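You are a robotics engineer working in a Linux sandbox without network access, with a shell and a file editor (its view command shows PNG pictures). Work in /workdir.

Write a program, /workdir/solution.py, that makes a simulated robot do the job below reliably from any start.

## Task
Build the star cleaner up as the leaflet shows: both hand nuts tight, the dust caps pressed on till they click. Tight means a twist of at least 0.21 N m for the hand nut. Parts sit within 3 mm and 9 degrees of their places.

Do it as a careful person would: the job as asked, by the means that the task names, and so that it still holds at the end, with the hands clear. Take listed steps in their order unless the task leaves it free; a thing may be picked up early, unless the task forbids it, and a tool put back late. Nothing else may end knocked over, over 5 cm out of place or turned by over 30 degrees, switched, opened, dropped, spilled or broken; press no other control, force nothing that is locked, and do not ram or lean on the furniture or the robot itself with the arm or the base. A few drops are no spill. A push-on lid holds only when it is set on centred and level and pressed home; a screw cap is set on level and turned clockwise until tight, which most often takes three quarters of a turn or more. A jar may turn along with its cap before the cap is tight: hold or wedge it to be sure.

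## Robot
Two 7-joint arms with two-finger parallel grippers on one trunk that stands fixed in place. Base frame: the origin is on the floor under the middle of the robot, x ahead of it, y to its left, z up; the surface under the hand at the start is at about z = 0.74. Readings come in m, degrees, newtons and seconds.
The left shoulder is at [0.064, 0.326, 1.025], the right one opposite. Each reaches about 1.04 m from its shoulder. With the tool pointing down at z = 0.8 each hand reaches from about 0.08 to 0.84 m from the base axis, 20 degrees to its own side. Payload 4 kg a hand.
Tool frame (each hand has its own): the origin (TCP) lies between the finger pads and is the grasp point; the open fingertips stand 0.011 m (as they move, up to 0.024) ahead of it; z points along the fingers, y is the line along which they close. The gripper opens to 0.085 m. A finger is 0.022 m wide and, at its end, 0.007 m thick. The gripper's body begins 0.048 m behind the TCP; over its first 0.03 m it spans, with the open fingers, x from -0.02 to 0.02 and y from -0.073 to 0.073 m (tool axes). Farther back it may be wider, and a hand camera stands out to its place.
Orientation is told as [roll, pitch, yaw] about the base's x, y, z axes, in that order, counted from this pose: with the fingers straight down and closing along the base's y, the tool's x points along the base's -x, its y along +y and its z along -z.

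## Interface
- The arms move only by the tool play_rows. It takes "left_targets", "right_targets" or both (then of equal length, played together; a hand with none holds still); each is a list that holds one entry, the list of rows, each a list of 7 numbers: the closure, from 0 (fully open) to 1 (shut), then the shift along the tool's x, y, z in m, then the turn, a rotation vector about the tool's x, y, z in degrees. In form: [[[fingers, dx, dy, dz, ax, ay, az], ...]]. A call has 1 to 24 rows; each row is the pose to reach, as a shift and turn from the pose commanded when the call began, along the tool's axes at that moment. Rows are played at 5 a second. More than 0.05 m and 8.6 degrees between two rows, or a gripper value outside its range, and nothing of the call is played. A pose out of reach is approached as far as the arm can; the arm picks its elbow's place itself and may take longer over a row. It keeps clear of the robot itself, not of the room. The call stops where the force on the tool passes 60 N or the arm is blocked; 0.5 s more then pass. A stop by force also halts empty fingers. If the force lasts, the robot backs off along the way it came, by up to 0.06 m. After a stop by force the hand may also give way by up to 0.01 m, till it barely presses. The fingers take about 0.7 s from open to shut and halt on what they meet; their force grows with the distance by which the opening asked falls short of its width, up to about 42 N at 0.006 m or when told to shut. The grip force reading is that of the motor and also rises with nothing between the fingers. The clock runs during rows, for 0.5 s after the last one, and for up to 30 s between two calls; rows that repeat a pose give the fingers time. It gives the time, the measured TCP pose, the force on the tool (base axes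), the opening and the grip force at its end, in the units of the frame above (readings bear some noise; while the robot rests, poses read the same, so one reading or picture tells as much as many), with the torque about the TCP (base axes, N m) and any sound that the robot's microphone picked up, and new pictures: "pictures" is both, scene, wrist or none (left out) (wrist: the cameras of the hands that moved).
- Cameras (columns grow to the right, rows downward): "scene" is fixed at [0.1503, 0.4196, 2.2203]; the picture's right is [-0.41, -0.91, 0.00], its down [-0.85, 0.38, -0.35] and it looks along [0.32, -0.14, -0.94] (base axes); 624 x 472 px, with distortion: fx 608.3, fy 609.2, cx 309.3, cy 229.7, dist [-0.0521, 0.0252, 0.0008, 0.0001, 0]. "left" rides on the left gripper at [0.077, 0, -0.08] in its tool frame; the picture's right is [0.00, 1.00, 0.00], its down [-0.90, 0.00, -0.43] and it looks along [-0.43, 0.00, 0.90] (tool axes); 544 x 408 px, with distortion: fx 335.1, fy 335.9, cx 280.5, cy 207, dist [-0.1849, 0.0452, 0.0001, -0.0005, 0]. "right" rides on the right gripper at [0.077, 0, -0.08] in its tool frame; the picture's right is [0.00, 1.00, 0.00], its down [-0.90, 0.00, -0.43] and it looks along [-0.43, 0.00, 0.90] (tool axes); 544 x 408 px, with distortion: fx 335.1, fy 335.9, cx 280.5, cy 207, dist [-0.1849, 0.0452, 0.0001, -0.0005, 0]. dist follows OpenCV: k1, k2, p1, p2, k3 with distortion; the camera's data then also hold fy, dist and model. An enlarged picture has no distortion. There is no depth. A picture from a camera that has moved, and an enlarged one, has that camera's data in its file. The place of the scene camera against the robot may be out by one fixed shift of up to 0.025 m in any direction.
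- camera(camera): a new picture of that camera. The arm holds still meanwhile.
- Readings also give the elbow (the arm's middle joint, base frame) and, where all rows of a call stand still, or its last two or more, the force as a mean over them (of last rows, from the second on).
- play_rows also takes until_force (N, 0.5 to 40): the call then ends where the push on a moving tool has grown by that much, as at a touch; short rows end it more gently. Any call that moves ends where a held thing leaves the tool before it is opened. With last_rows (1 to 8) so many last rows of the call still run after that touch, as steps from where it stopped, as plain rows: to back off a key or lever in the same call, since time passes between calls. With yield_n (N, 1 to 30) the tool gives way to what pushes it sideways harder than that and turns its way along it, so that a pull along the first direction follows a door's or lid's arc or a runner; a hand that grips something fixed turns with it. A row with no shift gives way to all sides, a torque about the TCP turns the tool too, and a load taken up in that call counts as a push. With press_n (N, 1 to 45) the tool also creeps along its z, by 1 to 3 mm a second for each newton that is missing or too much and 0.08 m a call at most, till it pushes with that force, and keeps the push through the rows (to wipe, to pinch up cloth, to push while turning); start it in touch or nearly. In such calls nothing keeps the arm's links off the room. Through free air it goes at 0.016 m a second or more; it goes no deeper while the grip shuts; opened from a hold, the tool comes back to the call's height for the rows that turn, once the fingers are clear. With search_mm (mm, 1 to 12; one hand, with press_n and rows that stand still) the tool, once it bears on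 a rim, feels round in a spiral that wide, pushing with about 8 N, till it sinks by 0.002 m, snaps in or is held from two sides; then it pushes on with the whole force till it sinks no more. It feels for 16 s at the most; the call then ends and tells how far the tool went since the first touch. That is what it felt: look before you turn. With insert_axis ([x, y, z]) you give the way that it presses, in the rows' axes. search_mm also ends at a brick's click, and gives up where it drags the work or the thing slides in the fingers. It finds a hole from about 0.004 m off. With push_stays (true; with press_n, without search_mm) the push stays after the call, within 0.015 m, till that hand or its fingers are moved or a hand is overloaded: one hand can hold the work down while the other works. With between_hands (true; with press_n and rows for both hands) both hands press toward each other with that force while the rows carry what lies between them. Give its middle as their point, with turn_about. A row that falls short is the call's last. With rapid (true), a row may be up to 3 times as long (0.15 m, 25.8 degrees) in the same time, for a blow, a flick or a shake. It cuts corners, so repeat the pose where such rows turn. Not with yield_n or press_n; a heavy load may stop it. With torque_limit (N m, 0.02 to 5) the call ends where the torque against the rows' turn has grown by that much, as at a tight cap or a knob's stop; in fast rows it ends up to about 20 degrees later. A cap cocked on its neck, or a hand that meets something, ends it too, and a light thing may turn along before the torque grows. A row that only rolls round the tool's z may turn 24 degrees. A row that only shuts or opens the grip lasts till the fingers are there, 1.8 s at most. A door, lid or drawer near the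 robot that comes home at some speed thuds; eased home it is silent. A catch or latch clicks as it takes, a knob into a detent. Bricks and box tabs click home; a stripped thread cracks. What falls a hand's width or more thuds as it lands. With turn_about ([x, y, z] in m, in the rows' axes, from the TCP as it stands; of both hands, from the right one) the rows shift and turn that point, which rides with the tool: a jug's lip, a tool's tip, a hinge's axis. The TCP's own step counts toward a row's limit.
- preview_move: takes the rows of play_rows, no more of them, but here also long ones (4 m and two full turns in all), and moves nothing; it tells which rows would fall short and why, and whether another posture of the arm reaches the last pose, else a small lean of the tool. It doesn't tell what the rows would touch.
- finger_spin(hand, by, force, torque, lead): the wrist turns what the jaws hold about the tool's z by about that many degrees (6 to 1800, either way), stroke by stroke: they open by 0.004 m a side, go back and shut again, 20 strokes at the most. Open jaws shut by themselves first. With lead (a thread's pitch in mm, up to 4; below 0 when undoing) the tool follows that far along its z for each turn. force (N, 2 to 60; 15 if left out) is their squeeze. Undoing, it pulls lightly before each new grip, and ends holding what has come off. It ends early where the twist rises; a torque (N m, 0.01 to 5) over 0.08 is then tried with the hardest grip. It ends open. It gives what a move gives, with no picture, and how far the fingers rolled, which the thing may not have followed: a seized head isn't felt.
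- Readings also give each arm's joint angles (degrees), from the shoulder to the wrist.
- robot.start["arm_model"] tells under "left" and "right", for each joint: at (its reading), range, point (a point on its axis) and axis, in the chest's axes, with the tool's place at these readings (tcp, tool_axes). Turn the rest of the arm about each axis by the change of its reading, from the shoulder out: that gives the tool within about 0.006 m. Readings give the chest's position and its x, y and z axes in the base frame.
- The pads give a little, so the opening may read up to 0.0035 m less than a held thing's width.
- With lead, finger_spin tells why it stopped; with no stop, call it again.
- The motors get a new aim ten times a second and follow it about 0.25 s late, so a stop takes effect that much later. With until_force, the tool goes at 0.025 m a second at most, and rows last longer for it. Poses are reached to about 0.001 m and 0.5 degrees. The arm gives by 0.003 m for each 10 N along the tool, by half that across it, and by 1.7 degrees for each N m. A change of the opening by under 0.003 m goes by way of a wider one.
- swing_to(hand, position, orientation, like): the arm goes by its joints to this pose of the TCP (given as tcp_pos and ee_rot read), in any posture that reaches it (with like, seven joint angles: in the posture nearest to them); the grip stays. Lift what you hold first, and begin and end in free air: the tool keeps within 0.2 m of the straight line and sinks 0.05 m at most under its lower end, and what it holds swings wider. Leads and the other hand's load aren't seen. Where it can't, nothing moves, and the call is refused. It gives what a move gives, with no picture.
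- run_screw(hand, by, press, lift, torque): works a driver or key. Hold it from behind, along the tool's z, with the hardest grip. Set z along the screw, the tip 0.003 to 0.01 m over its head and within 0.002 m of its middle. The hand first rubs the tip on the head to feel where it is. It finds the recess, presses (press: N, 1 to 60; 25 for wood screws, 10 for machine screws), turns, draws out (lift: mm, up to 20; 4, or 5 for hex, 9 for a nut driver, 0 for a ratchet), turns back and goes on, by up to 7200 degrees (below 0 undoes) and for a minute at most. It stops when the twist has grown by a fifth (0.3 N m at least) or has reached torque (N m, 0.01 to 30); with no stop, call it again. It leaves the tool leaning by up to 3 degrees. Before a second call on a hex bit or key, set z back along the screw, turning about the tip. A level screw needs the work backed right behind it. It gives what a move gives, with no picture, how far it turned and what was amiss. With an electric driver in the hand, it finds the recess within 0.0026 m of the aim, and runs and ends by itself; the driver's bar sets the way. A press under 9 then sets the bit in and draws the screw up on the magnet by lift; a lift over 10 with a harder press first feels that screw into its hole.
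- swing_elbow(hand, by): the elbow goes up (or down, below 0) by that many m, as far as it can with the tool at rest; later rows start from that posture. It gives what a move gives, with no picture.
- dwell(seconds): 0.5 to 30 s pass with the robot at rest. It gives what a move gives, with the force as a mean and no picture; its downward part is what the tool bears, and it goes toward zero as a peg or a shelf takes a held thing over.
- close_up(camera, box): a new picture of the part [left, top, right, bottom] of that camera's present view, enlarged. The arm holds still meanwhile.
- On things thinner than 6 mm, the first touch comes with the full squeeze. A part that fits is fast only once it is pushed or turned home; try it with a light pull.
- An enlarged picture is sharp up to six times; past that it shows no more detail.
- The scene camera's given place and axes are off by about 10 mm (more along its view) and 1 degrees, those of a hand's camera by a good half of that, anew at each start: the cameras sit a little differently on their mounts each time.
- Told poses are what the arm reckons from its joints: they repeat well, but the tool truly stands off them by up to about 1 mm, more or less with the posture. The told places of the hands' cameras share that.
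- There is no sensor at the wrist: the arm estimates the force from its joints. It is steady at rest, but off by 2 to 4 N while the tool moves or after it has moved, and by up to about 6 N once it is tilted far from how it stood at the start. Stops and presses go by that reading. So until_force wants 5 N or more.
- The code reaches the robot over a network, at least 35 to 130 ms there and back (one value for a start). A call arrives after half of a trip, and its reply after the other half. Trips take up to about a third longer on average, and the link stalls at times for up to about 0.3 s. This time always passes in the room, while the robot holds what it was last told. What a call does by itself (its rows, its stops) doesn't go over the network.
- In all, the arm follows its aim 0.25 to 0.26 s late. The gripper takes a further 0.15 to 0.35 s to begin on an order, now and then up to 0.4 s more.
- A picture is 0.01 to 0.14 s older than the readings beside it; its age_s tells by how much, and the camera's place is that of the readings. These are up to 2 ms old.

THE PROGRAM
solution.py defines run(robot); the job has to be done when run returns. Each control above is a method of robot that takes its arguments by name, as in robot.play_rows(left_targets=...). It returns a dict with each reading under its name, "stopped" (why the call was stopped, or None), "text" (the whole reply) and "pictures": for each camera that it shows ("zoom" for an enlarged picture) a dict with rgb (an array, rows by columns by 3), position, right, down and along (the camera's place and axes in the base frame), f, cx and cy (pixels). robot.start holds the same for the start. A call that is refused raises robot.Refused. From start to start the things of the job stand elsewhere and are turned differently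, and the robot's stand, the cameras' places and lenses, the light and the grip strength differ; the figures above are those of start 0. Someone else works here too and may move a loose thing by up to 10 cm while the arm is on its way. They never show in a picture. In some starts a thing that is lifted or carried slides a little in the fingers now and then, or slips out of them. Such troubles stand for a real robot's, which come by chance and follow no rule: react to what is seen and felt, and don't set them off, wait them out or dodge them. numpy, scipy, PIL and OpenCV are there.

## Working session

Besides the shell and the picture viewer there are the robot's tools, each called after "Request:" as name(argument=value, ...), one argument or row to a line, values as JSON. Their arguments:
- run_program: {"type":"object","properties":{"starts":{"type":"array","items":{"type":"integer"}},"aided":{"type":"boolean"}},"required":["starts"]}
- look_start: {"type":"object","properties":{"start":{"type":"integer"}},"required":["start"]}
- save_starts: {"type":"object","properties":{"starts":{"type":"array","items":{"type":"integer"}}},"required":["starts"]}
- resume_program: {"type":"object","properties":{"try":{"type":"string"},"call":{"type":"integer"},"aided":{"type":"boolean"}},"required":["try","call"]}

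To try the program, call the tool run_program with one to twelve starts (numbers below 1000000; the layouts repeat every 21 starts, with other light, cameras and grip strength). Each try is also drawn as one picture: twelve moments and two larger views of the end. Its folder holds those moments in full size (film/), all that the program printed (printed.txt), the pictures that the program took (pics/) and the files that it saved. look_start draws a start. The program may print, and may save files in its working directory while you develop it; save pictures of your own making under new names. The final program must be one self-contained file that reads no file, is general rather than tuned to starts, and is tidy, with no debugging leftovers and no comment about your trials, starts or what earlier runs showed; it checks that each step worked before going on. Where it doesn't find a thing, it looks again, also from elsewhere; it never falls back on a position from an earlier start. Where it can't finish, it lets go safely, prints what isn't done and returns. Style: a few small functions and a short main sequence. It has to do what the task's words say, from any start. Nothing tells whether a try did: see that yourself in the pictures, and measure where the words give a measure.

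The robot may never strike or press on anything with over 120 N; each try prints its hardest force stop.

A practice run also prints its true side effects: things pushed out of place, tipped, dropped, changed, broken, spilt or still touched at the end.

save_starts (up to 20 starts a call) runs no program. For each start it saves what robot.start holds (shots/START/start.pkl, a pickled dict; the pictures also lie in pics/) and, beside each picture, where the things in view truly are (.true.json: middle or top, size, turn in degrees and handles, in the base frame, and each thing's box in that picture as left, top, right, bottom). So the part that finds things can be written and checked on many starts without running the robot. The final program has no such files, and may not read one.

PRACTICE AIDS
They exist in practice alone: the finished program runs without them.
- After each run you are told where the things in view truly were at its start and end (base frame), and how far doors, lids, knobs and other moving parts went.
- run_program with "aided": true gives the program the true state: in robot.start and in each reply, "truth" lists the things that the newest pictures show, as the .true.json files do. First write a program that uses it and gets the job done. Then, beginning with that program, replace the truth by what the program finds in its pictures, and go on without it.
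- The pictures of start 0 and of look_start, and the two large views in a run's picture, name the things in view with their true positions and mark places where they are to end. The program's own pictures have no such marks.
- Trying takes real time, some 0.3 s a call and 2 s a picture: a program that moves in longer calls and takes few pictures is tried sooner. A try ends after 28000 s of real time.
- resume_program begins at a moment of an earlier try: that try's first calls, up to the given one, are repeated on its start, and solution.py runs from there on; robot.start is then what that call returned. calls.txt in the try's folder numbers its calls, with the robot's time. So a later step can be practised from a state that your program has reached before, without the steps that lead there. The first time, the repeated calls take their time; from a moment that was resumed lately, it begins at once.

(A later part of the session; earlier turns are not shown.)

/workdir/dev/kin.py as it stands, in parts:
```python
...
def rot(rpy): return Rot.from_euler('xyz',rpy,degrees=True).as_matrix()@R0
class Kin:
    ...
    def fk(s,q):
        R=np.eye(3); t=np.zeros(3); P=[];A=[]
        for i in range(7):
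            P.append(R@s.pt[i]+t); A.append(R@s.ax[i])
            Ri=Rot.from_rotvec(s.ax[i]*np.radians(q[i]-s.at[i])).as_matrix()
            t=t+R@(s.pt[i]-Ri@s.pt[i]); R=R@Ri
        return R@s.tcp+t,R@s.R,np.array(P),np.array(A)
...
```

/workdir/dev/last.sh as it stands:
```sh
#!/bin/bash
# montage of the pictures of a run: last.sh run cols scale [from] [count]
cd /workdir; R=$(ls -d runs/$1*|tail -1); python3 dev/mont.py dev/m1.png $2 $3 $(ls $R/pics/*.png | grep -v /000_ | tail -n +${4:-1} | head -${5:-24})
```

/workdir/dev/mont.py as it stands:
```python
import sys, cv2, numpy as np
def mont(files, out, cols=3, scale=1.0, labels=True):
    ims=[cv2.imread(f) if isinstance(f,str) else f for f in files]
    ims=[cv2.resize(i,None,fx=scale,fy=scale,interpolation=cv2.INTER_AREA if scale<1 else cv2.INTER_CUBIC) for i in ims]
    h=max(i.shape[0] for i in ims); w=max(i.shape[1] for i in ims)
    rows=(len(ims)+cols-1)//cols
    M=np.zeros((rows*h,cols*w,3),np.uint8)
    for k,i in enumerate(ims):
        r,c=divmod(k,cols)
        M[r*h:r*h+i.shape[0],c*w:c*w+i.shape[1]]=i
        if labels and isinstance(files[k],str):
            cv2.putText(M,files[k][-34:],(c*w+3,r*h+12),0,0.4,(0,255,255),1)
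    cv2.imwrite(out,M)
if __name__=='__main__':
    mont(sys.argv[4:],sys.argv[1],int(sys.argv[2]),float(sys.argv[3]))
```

```bash
cd /workdir; grep -v -E '^(left_|right_|chest|right joints|t: )' runs/013_start0/printed.txt | cut -c1-400; dev/last.sh 013 3 1
```

```text
 cmd [ 0.6759 -0.1922  0.7692] is [0.6759, -0.1922, 0.7692] [0.0, 0.2, 179.6] F [1.0, -0.7, -1.2] T [0.06, 0.12, -0.05] open 0.0396 0.1 J [11.1, 59.2, -3.2, 61.9, 3.3, 58.8, -14.9] ['t: 385.5'] None
 cmd [ 0.6759 -0.192   0.8001] is [0.6758, -0.192, 0.8003] [0.0, 0.2, 179.6] F [0.4, -0.3, -1.4] T [-0.03, 0.04, 0.06] open 0.0396 0.1 J [11.2, 56.8, -3.2, 60.9, 3.1, 62.2, -14.8] ['t: 386.5'] None
 cmd [ 0.6759 -0.1919  0.8001] is [0.6755, -0.1917, 0.8003] [0.0, 9.8, -179.9] F [1.2, -0.4, -0.4] T [-0.06, 0.15, 0.02] open 0.0396 0.0 J [12.8, 50.9, -1.7, 75.3, 5.1, 44.5, -17.1] ['t: 387.6'] None
 cmd [ 0.6761 -0.192   0.7689] is [0.6763, -0.192, 0.7687] [0.0, 9.7, -180.0] F [1.2, -0.8, -0.3] T [0.07, 0.12, 0.09] open 0.0396 0.1 J [12.8, 53.7, -1.5, 76.0, 5.2, 41.0, -17.2] ['t: 388.6'] None
grip cmd [ 0.6761 -0.192   0.7688] is [0.6763, -0.192, 0.7686] [0.0, 9.7, -180.0] F [1.1, -0.8, -0.2] T [0.04, 0.11, 0.05] open 0.0216 42.2 J [12.8, 53.7, -1.5, 76.0, 5.2, 41.0, -17.2] ['t: 390.3'] None
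 cmd [ 0.6759 -0.192   0.9301] is [0.6756, -0.192, 0.9303] [-0.1, 9.9, -180.0] F [1.8, -1.4, -1.2] T [0.07, 0.16, 0.12] open 0.0216 42.0 J [12.6, 42.1, -2.1, 66.9, 4.2, 61.5, -15.7] ['t: 392.1'] None
 cmd [0.6744 0.0468 0.925 ] is [0.6739, 0.0473, 0.9248] [0.2, 10.4, -149.8] F [0.7, -1.0, -0.6] T [0.11, 0.12, 0.04] open 0.0216 42.0 J [29.3, 57.1, -8.1, 37.9, 7.8, 75.0, -4.3] ['t: 394.2'] None
[{'name': 'dust cap', 'centre': [0.674, 0.047, 0.905], 'size': [0.022, 0.022, 0.018], 'yaw': -74.0, 'tilt': 1, 'foot_top_z': [0.896, 0.915]}]
press 6 cmd [0.6742 0.047  0.9076] is [0.6742, 0.047, 0.9076] [0.2, 10.3, -149.9] F [0.4, -0.8, 1.2] T [0.0, 0.18, 0.03] open 0.0216 41.7 J [29.2, 57.6, -8.0, 40.1, 7.8, 72.4, -4.5] ['t: 395.9', "stopped in row 1 (right hand): the force on the tool changed by as much as was asked; the commanded pose now lies on the row's line, as far along as the tool got"] stopped in row 1 (right hand): the force
stopped in row 1 (right hand): the force on the tool changed by as much as was asked; the commanded pose now lies on the row's line, as far along as the tool got
[{'name': 'dust cap', 'centre': [0.674, 0.047, 0.888], 'size': [0.022, 0.022, 0.018], 'yaw': -74.0, 'tilt': 1, 'foot_top_z': [0.879, 0.897]}]
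press 8 cmd [0.6737 0.0468 0.9062] is [0.6737, 0.0468, 0.9062] [0.2, 10.5, -149.8] F [0.0, -0.9, -1.0] T [0.05, 0.12, 0.14] open 0.0216 41.8 J [29.2, 57.3, -8.0, 40.9, 7.8, 71.7, -4.5] ['t: 397.2', 'heard: snap', "stopped in row 2 (right hand): the force on the tool changed by as much as was asked; the commanded pose now lies on the row's line, as far along as the tool got"] stopped in row 2 (righ
heard: snap
stopped in row 2 (right hand): the force on the tool changed by as much as was asked; the commanded pose now lies on the row's line, as far along as the tool got
[{'name': 'dust cap', 'centre': [0.674, 0.047, 0.887], 'size': [0.022, 0.022, 0.018], 'yaw': -74.0, 'tilt': 0, 'foot_top_z': [0.878, 0.896]}]
press 8 cmd [0.6737 0.0468 0.9062] is [0.6737, 0.0468, 0.9062] [0.2, 10.6, -149.8] F [0.3, -1.1, -0.6] T [0.06, 0.23, 0.15] open 0.0216 41.1 J [29.2, 57.2, -8.0, 41.1, 7.8, 71.5, -4.5] ['t: 398.3', "stopped in row 2 (right hand): the force on the tool changed by as much as was asked; the commanded pose now lies on the row's line, as far along as the tool got"] stopped in row 2 (right hand): the fo
stopped in row 2 (right hand): the force on the tool changed by as much as was asked; the commanded pose now lies on the row's line, as far along as the tool got
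[{'name': 'dust cap', 'centre': [0.674, 0.047, 0.887], 'size': [0.022, 0.022, 0.018], 'yaw': -74.0, 'tilt': 0, 'foot_top_z': [0.878, 0.896]}]
press 8 cmd [0.6737 0.0468 0.9062] is [0.6737, 0.0468, 0.9062] [0.2, 10.7, -149.8] F [0.1, -0.7, -1.2] T [0.14, 0.04, 0.09] open 0.0216 41.8 J [29.2, 57.2, -8.0, 41.2, 7.8, 71.3, -4.5] ['t: 399.5', "stopped in row 2 (right hand): the force on the tool changed by as much as was asked; the commanded pose now lies on the row's line, as far along as the tool got"] stopped in row 2 (right hand): the fo
stopped in row 2 (right hand): the force on the tool changed by as much as was asked; the commanded pose now lies on the row's line, as far along as the tool got
[{'name': 'dust cap', 'centre': [0.674, 0.047, 0.887], 'size': [0.022, 0.022, 0.018], 'yaw': -74.0, 'tilt': 0, 'foot_top_z': [0.878, 0.896]}]
press 8 cmd [0.6737 0.0468 0.9062] is [0.6737, 0.0468, 0.9062] [0.1, 10.7, -149.8] F [0.4, -0.8, -0.9] T [0.19, 0.07, 0.1] open 0.0216 41.8 J [29.2, 57.1, -7.9, 41.2, 7.7, 71.3, -4.5] ['t: 400.8', "stopped in row 2 (right hand): the force on the tool changed by as much as was asked; the commanded pose now lies on the row's line, as far along as the tool got"] stopped in row 2 (right hand): the for
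stopped in row 2 (right hand): the force on the tool changed by as much as was asked; the commanded pose now lies on the row's line, as far along as the tool got
[{'name': 'dust cap', 'centre': [0.674, 0.047, 0.887], 'size': [0.022, 0.022, 0.018], 'yaw': -74.0, 'tilt': 0, 'foot_top_z': [0.878, 0.896]}]
press 8 cmd [0.6737 0.0468 0.9062] is [0.6737, 0.0468, 0.9062] [0.1, 10.7, -149.8] F [0.5, -1.3, -0.3] T [0.21, 0.14, 0.02] open 0.0216 42.0 J [29.2, 57.1, -7.9, 41.2, 7.7, 71.3, -4.5] ['t: 401.9', "stopped in row 2 (right hand): the force on the tool changed by as much as was asked; the commanded pose now lies on the row's line, as far along as the tool got"] stopped in row 2 (right hand): the fo
stopped in row 2 (right hand): the force on the tool changed by as much as was asked; the commanded pose now lies on the row's line, as far along as the tool got
[{'name': 'dust cap', 'centre': [0.674, 0.047, 0.887], 'size': [0.022, 0.022, 0.018], 'yaw': -74.0, 'tilt': 0, 'foot_top_z': [0.878, 0.896]}]
pull cmd [0.6737 0.0468 0.9062] is [0.6737, 0.0468, 0.9062] [0.1, 10.6, -149.9] F [0.5, -1.5, -0.8] T [0.16, 0.07, 0.07] open 0.0216 41.6 J [29.2, 57.2, -7.9, 41.2, 7.6, 71.4, -4.5] ['t: 403.2', "stopped in row 1 (right hand): the force on the tool changed by as much as was asked; the commanded pose now lies on the row's line, as far along as the tool got"] stopped in row 1 (right hand): the force
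[{'name': 'dust cap', 'centre': [0.674, 0.047, 0.887], 'size': [0.022, 0.022, 0.018], 'yaw': -74.0, 'tilt': 0, 'foot_top_z': [0.878, 0.896]}]
 cmd [0.6737 0.0468 0.9062] is [0.6737, 0.0468, 0.9062] [0.1, 10.6, -149.9] F [0.6, -1.0, -0.3] T [0.08, 0.08, 0.06] open 0.0396 0.0 J [29.2, 57.2, -7.9, 41.2, 7.6, 71.4, -4.5] ['t: 405.2'] None
 cmd [0.6746 0.0469 0.9403] is [0.6747, 0.0472, 0.941] [0.1, 10.7, -149.9] F [1.9, -0.6, -0.7] T [-0.03, 0.34, 0.01] open 0.0396 0.1 J [29.5, 56.6, -7.8, 36.1, 7.4, 77.0, -4.1] ['t: 406.1'] None
[{'name': 'dust cap', 'centre': [0.674, 0.047, 0.887], 'size': [0.022, 0.022, 0.018], 'yaw': -74.0, 'tilt': 0, 'foot_top_z': [0.878, 0.896]}]
```

```bash
cd /workdir; python3 dev/mont.py dev/m1.png 4 0.85 shots/{1,2,3,4,5,6,7,8}/pics/000_{left,right}.png
```

```text
(no output)
```

View /workdir/dev/m1.png

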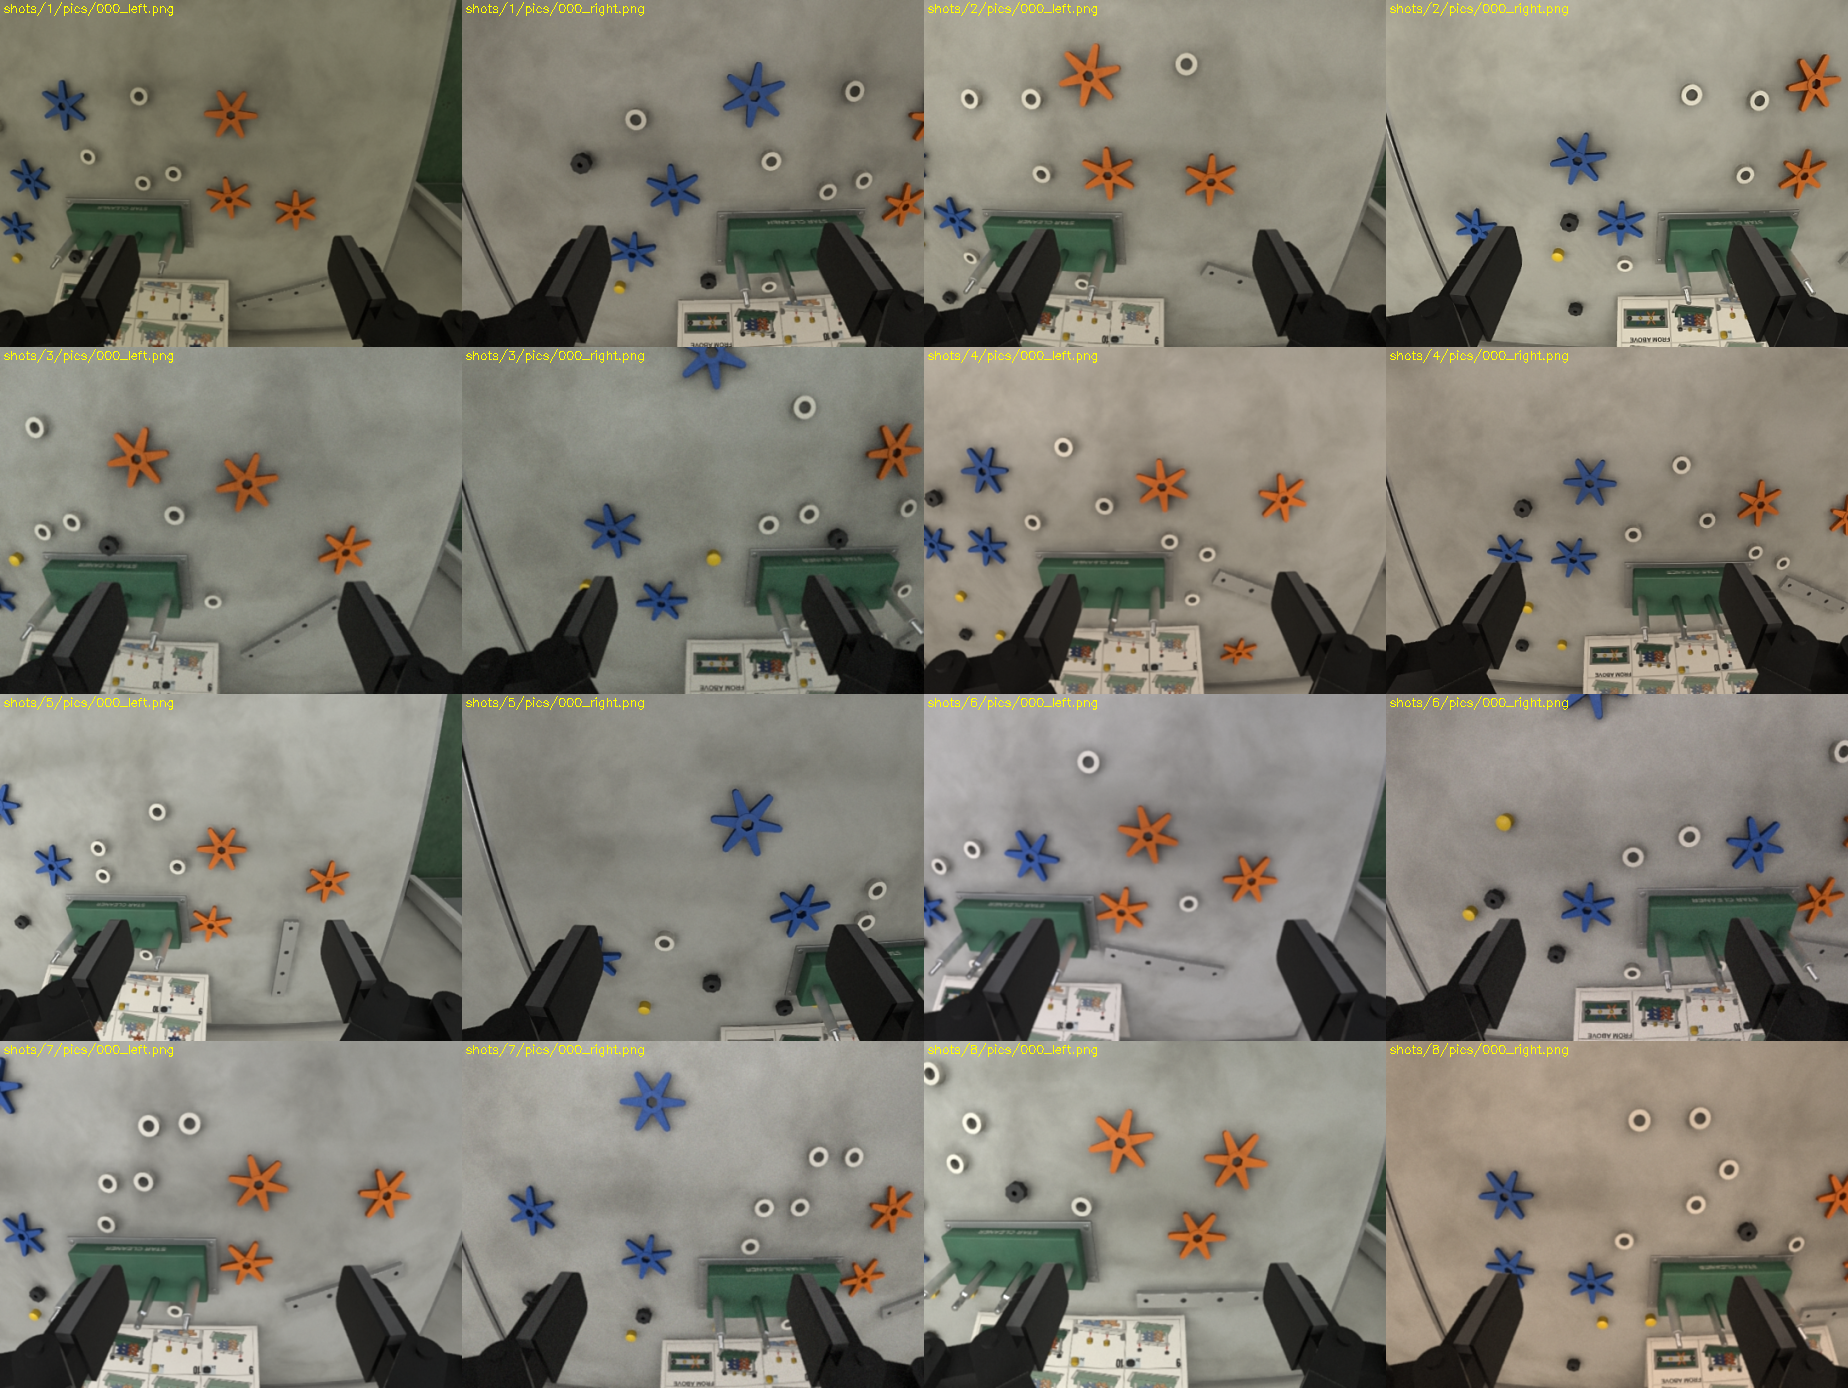

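```bash
cd /workdir; for r in 005 007 008 009; do echo $r; ls runs/${r}_start0/pics/*.png | xargs -n1 basename | tr '\n' ' '; echo; done; python3 dev/mont.py dev/m1.png 5 0.7 $(ls runs/005_start0/pics/*.png | grep -v 000_ | head -25)
```

```text
005
000_left.png 000_right.png 000_scene.png 007_zoom.png 009_zoom.png 012_zoom.png 015_zoom.png 016_left.png 019_zoom.png 021_zoom.png 023_left.png 028_zoom.png 030_zoom.png 035_zoom.png 037_zoom.png 040_zoom.png 042_left.png 
007
000_left.png 000_right.png 000_scene.png 005_left.png 006_zoom.png 007_zoom.png 010_left.png 013_left.png 016_left.png 017_scene.png 020_left.png 024_left.png 027_left.png 030_left.png 031_scene.png 035_right.png 036_zoom.png 038_right.png 039_zoom.png 040_zoom.png 045_zoom.png 049_zoom.png 051_zoom.png 
008
020_left.png 023_scene.png 027_scene.png 028_left.png 030_left.png 033_left.png 036_left.png 037_scene.png 047_zoom.png 049_zoom.png 050_scene.png 
009
027_scene.png 035_left.png 038_left.png 039_scene.png 041_left.png 045_left.png 046_scene.png 056_zoom.png 058_zoom.png 059_scene.png 
```

View /workdir/dev/m1.png

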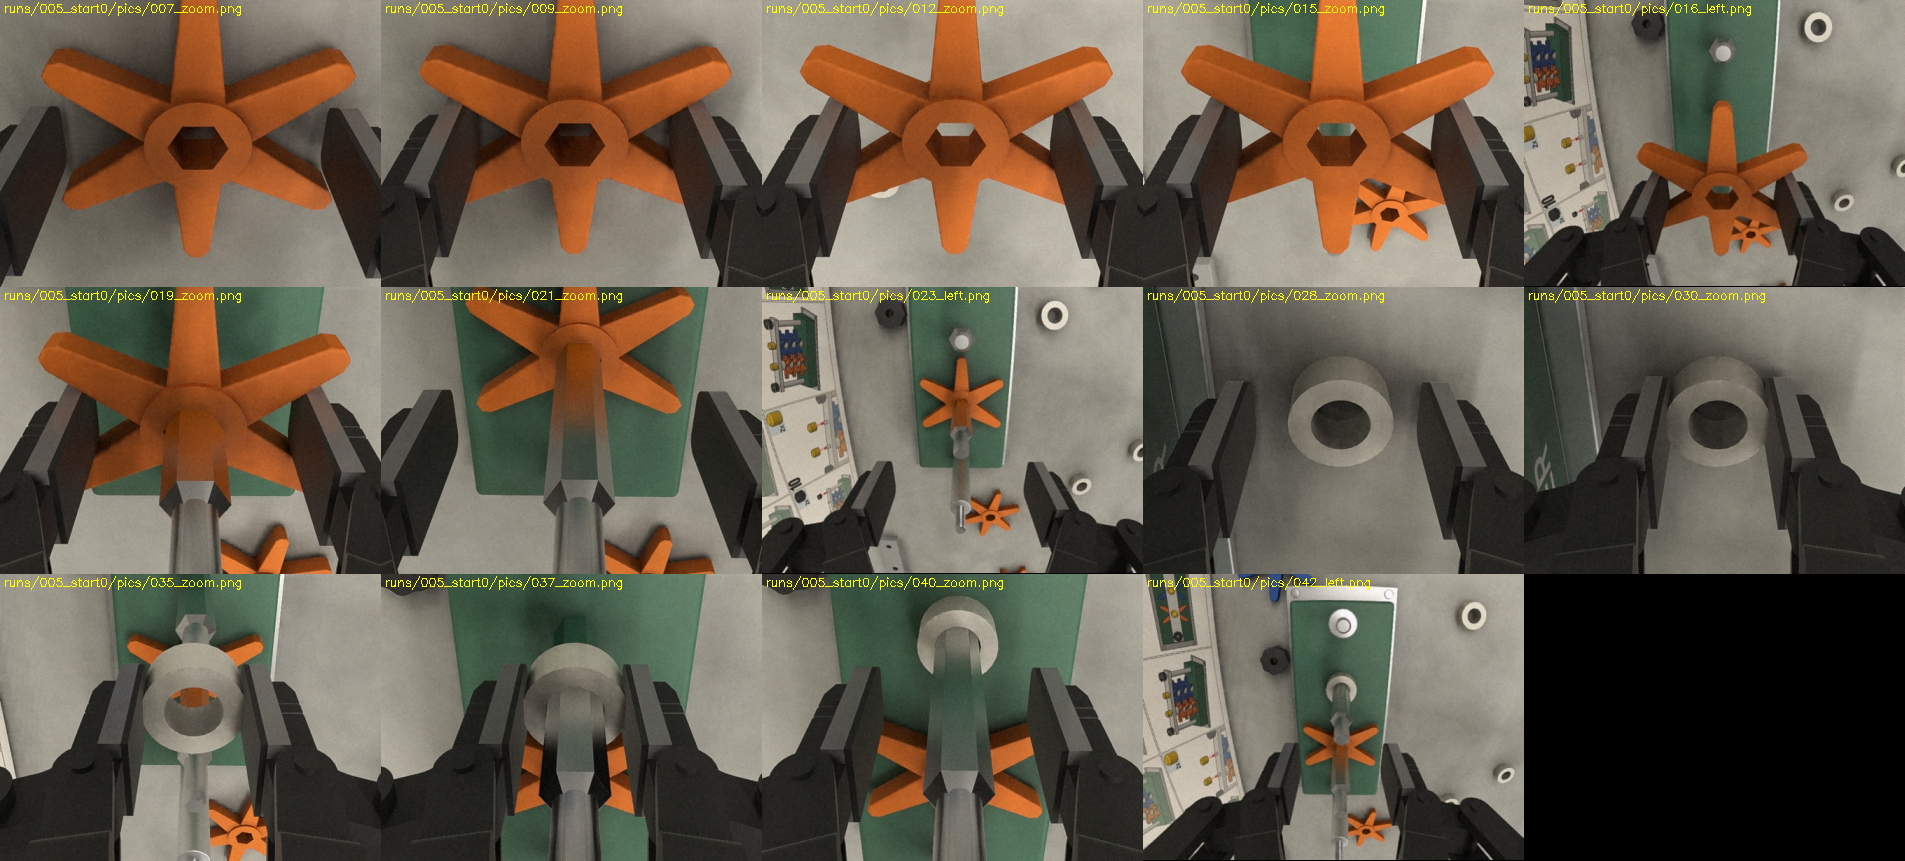

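```bash
cd /workdir; python3 dev/mont.py dev/m1.png 5 0.7 runs/007_start0/pics/{005_left,006_zoom,007_zoom,035_right,036_zoom,038_right,039_zoom,040_zoom,045_zoom,049_zoom,051_zoom}.png runs/008_start0/pics/{047_zoom,049_zoom}.png runs/009_start0/pics/{056_zoom,058_zoom}.png $(ls runs/013_start0/pics/*zoom.png) $(ls runs/012_start0/pics/*zoom.png | head -2) $(ls runs/004_start0/pics/*zoom.png | head -4)
```

```text
(no output)
```

View /workdir/dev/m1.png

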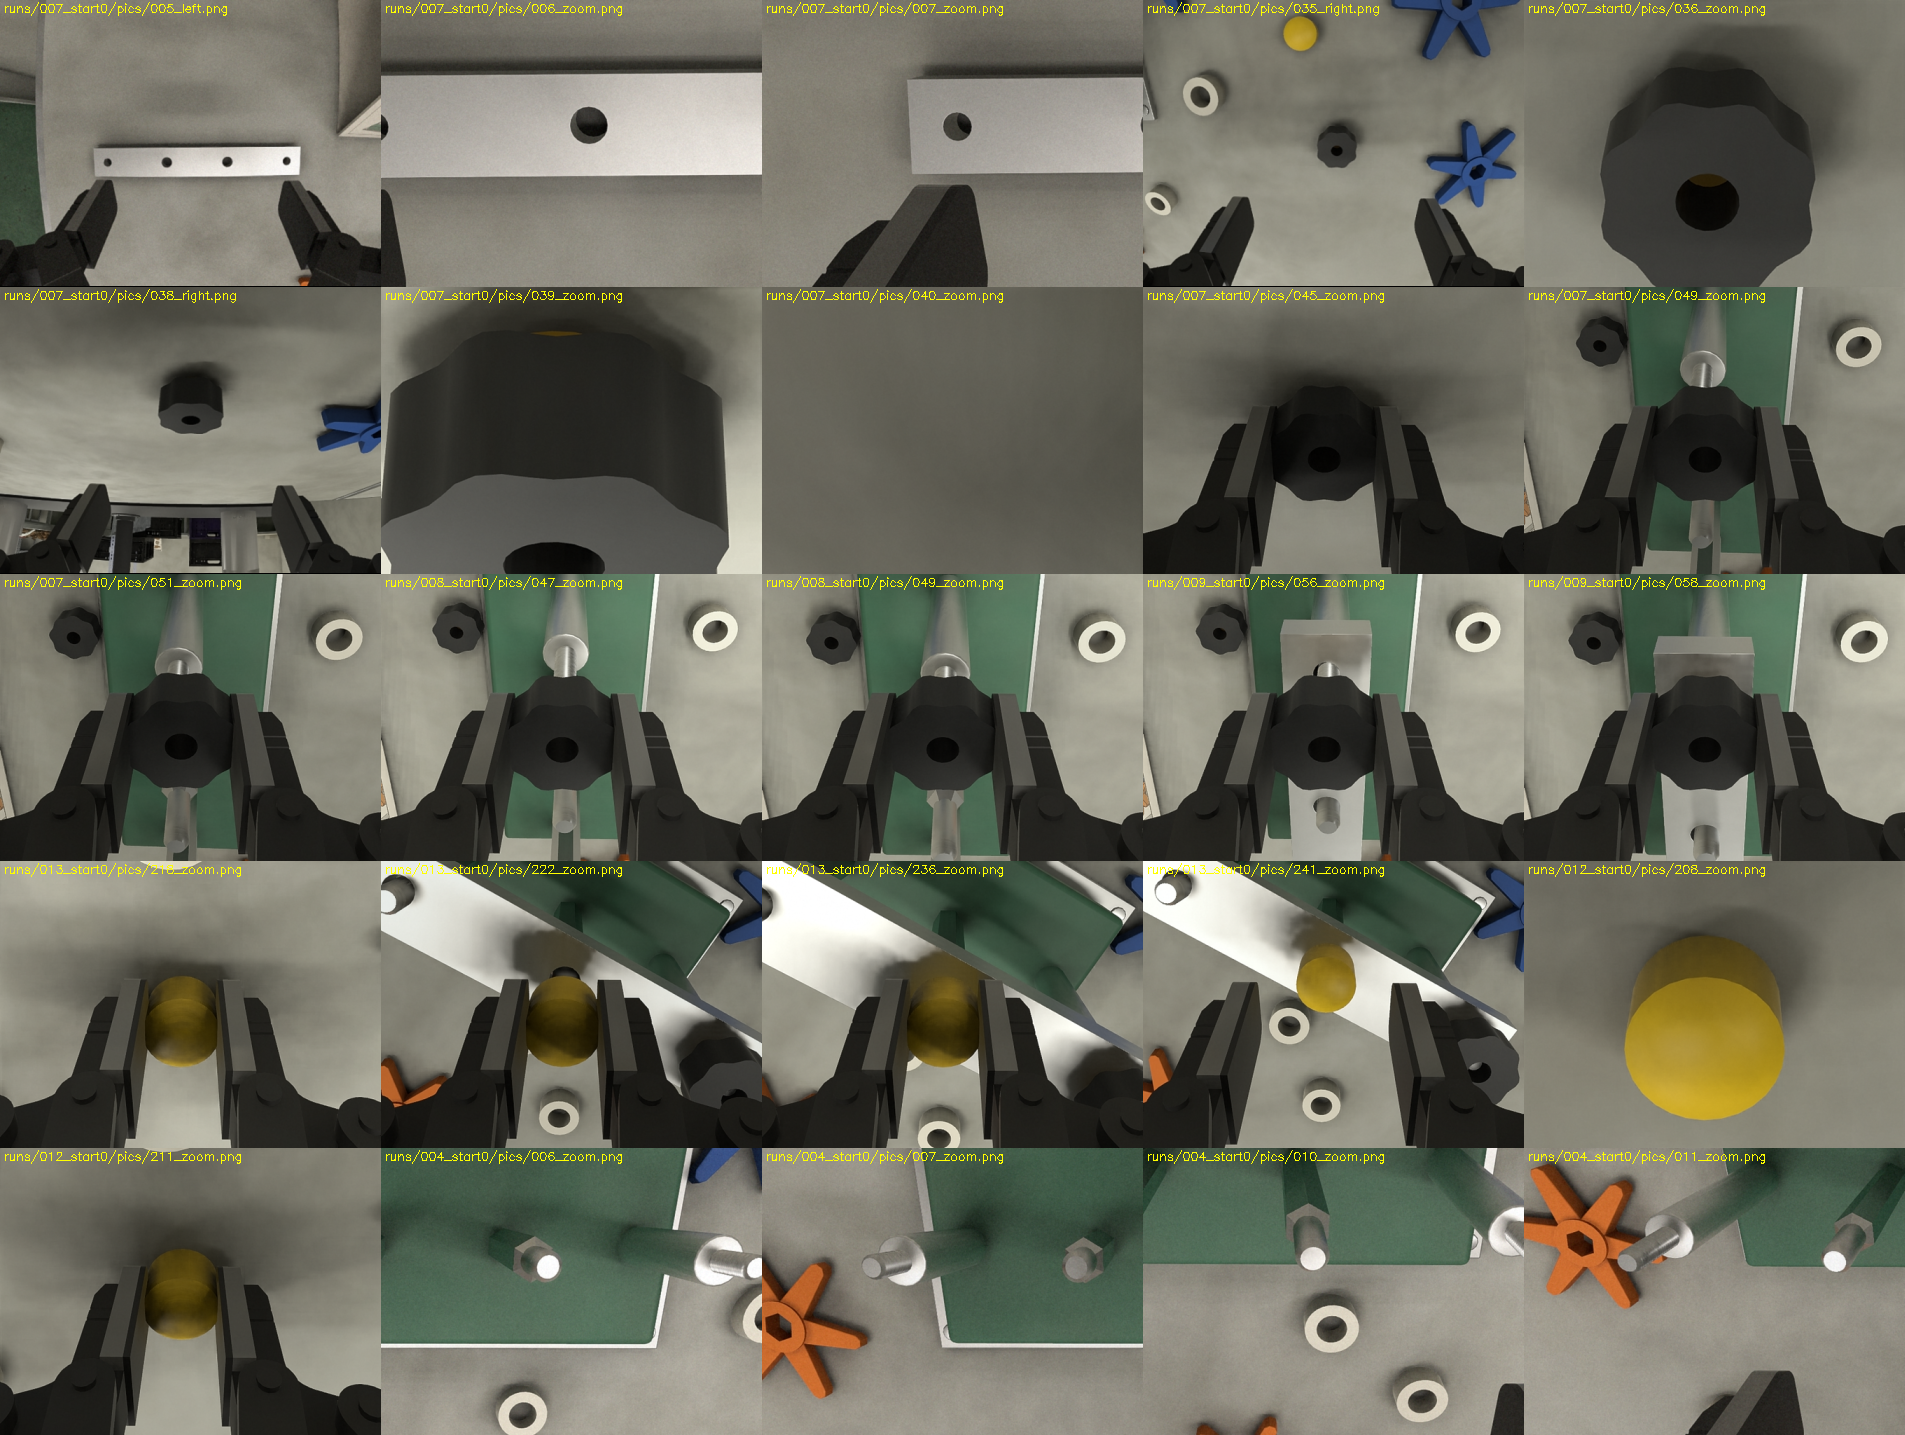

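```bash
cd /workdir; cat > dev/t1.py <<'EOF'
import sys; sys.path.insert(0,'dev')
from kin import *
np.set_printoptions(precision=4,suppress=True,linewidth=150)
for s in (0,1,5):
  d=pickle.load(open(f'shots/{s}/start.pkl','rb'))
  for n in ('left','right'):
    k=Kin(d,n); p,R,P,A=k.fk(np.zeros(7))
    if s==1: print(n,p,R.ravel()); print(np.c_[P,A,k.rng])
    q=np.array(d[n+'_joint angles']); p,R,P,A=k.fk(q); print(s,n,p-d[n+'_tcp_pos'])
d=pickle.load(open(f'shots/1/start.pkl','rb')); print(d.keys()); print(d['text']); print({k:v for k,v in d['pictures']['left'].items() if k!='rgb'})
EOF
python3 dev/t1.py; python3 - <<'EOF'
import re,numpy as np,glob,sys
sys.path.insert(0,'/workdir/dev')
from kin import rot
for f in sorted(glob.glob('/workdir/runs/*/printed.txt')):
    for l in open(f):
        m=re.search(r'is (\[.*?\]) (\[.*?\]) F.* J (\[.*?\])',l)
        if m:
            p,e,J=[np.array(eval(g)) for g in m.groups()]
            if J[3]<30:
                w=p-0.31*rot(e)[:,2]
                print(f[14:17],p,e,J[3],[round(np.linalg.norm(w-[0.06,s,1.025]),4) for s in (0.33,-0.33)], round(np.sqrt(.421**2+.314**2+2*.421*.314*np.cos(np.radians(J[3]))),4))
EOF
```

```text
0 left [-0.0001  0.0002  0.0002]
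0 right [-0.0005 -0.0002  0.0003]
left [0.06   0.3287 2.0693] [-1.      0.0001 -0.     -0.0001 -1.      0.0002 -0.      0.0002  1.    ]
[[   0.0601    0.3301    0.8963    0.        0.       -1.     -175.      175.    ]
 [   0.0601    0.3354    1.0247   -0.0001    1.        0.     -126.      126.    ]
 [   0.0601    0.3418    1.235    -0.        0.        1.     -175.      175.    ]
 [   0.0601    0.3355    1.4455   -0.0001    1.       -0.0001    2.      145.    ]
 [   0.0601    0.3291    1.654    -0.0001    0.0001    1.     -175.      175.    ]
 [   0.0601    0.329     1.7598   -0.0001    1.       -0.0002 -117.      117.    ]
 [   0.06      0.3288    1.9273   -0.        0.0002    1.     -175.      175.    ]]
1 left [0.0003 0.0004 0.    ]
right [ 0.0602 -0.3286  2.0694] [-1.     -0.0002  0.      0.0002 -1.      0.0001  0.      0.0001  1.    ]
[[   0.0601   -0.3299    0.8963    0.        0.        1.     -175.      175.    ]
 [   0.0601   -0.3353    1.0247    0.0001    1.        0.     -126.      126.    ]
 [   0.0601   -0.3417    1.2351    0.        0.       -1.     -175.      175.    ]
 [   0.0601   -0.3353    1.4455    0.0001    1.       -0.        2.      145.    ]
 [   0.0602   -0.3289    1.6539   -0.0001   -0.0001   -1.     -175.      175.    ]
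 [   0.0602   -0.3287    1.7599    0.0001    1.       -0.     -117.      117.    ]
 [   0.0602   -0.3286    1.9273   -0.       -0.0001   -1.     -175.      175.    ]]
1 right [-0.0006  0.0001 -0.0003]
5 left [ 0.0003 -0.0001  0.0002]
5 right [0.     0.     0.0005]
dict_keys(['stopped', 'text', 't', 'left_tcp_pos', 'left_ee_rot', 'left_contact_force', 'left_torque', 'left_opening', 'left_grasp_force', 'left_joint angles', 'left_elbow', 'right_tcp_pos', 'right_ee_rot', 'right_contact_force', 'right_torque', 'right_opening', 'right_grasp_force', 'right_joint angles', 'right_elbow', 'chest position', 'chest axes', 'pictures', 'arm_model'])
t: 0.0
left_tcp_pos: [0.4121, 0.2029, 1.148]
left_ee_rot: [0.3, -0.1, -0.2]
left_contact_force: [0.0, 0.0, 0.0]
left_torque: [0.0, 0.0, 0.0]
left_opening: 0.0852
left_grasp_force: 0.0
left_joint angles: [-13.2, 11.8, -42.4, 77.7, 8.2, 93.5, 152.0]
left_elbow: [0.138, 0.3559, 1.4381]
right_tcp_pos: [0.4242, -0.1775, 1.0704]
right_ee_rot: [0.1, -0.1, 0.0]
right_contact_force: [0.0, 0.0, 0.0]
right_torque: [0.0, 0.0, 0.0]
right_opening: 0.0852
right_grasp_force: 0.1
right_joint angles: [-15.8, 18.3, -52.4, 87.6, 14.5, 81.2, 142.6]
right_elbow: [0.1809, -0.3721, 1.4258]
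chest position: [0.0001, 0.0001, 1.0247]
chest axes: [[1.0, 0.0004, 0.0], [-0.0004, 1.0, 0.0], [0.0, 0.0, 1.0]]
{'position': array([0.3348, 0.2029, 1.2281]), 'right': array([0.0017, 1.    , 0.0019]), 'down': array([ 0.9021, -0.0024,  0.4314]), 'along': array([ 0.4314,  0.001 , -0.9021]), 'f': 335.1, 'cx': 280.5, 'cy': 207.0, 'fy': 335.9, 'dist': array([-0.1849,  0.0452,  0.0001, -0.0005,  0.    ]), 'model': 'radial', 'age_s': 0.109}
004 [0.67   0.0601 0.9693] [-2.000e-01 -1.000e-01  1.799e+02] 27.7 [np.float64(0.7147), np.float64(0.7673)] 0.7141
005 [0.6748 0.0463 0.93  ] [ 0.1 -0.1 90.3] 29.2 [np.float64(0.7111), np.float64(0.7524)] 0.7118
007 [ 0.5783 -0.2166  0.8012] [  0.  -39.1 180. ] 21.0 [np.float64(0.8992), np.float64(0.723)] 0.723
008 [ 0.6745 -0.0191  0.9274] [ 0.  -0.1 90.2] 24.4 [np.float64(0.7382), np.float64(0.7205)] 0.7188
008 [ 0.6743 -0.0198  0.9137] [ 0.  -0.1 90.3] 27.5 [np.float64(0.7346), np.float64(0.7161)] 0.7144
009 [ 0.6751 -0.02    0.9275] [-0.1  0.  90.1] 24.3 [np.float64(0.7385), np.float64(0.7204)] 0.7189
009 [ 0.6744 -0.0197  0.9136] [-0.1  0.  90.2] 27.5 [np.float64(0.7339), np.float64(0.7159)] 0.7144
010 [ 0.6742 -0.0201  0.911 ] [ 0.  -0.1 39.7] 28.1 [np.float64(0.7335), np.float64(0.7148)] 0.7135
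010 [ 0.6741 -0.0204  0.9094] [ 0.6 -0.5 49.9] 28.7 [np.float64(0.7359), np.float64(0.7135)] 0.7126
010 [ 0.6738 -0.0193  0.9104] [ -0.6  -0.3 113.8] 29.6 [np.float64(0.7322), np.float64(0.712)] 0.7111
010 [ 0.6739 -0.0193  0.9105] [ -0.5  -0.3 113.3] 29.1 [np.float64(0.7326), np.float64(0.7126)] 0.7119
011 [ 0.6747 -0.0198  0.9053] [0.000e+00 1.000e-01 1.133e+02] 28.0 [np.float64(0.732), np.float64(0.7144)] 0.7136
011 [ 0.6747 -0.0198  0.9053] [0.000e+00 1.000e-01 1.133e+02] 28.0 [np.float64(0.732), np.float64(0.7144)] 0.7136
011 [ 0.6743 -0.0199  0.9054] [1.000e-01 1.000e-01 1.132e+02] 28.0 [np.float64(0.7321), np.float64(0.7145)] 0.7136
012 [ 0.6744 -0.0199  0.9046] [ 0.   0.1 31.1] 28.3 [np.float64(0.7323), np.float64(0.7144)] 0.7132
012 [ 0.674  -0.0203  0.9454] [ 0.  0. 31.] 19.4 [np.float64(0.7435), np.float64(0.7253)] 0.7247
012 [0.6738 0.0046 0.926 ] [  1.3   5.2 122.3] 2.4 [np.float64(0.706), np.float64(0.7354)] 0.7348
012 [0.6688 0.013  0.9262] [  0.9   1.1 114.3] 3.0 [np.float64(0.7166), np.float64(0.7351)] 0.7348
012 [0.6683 0.0225 0.9072] [  0.5   1.1 114.3] 10.6 [np.float64(0.7054), np.float64(0.732)] 0.7319
012 [0.6682 0.0226 0.9072] [  0.5   1.1 114.3] 10.6 [np.float64(0.7052), np.float64(0.732)] 0.7319
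012 [0.6681 0.0226 0.9072] [  0.5   1.1 114.3] 10.6 [np.float64(0.7052), np.float64(0.7319)] 0.7319
012 [0.6681 0.0227 0.9072] [  0.5   1.1 114.3] 10.6 [np.float64(0.7051), np.float64(0.732)] 0.7319
012 [0.6679 0.0229 0.9072] [  0.6   1.1 114.4] 10.8 [np.float64(0.7052), np.float64(0.7324)] 0.7318
012 [0.6702 0.0119 0.9167] [  0.7   3.9 108.9] 2.2 [np.float64(0.7049), np.float64(0.7353)] 0.7349
```

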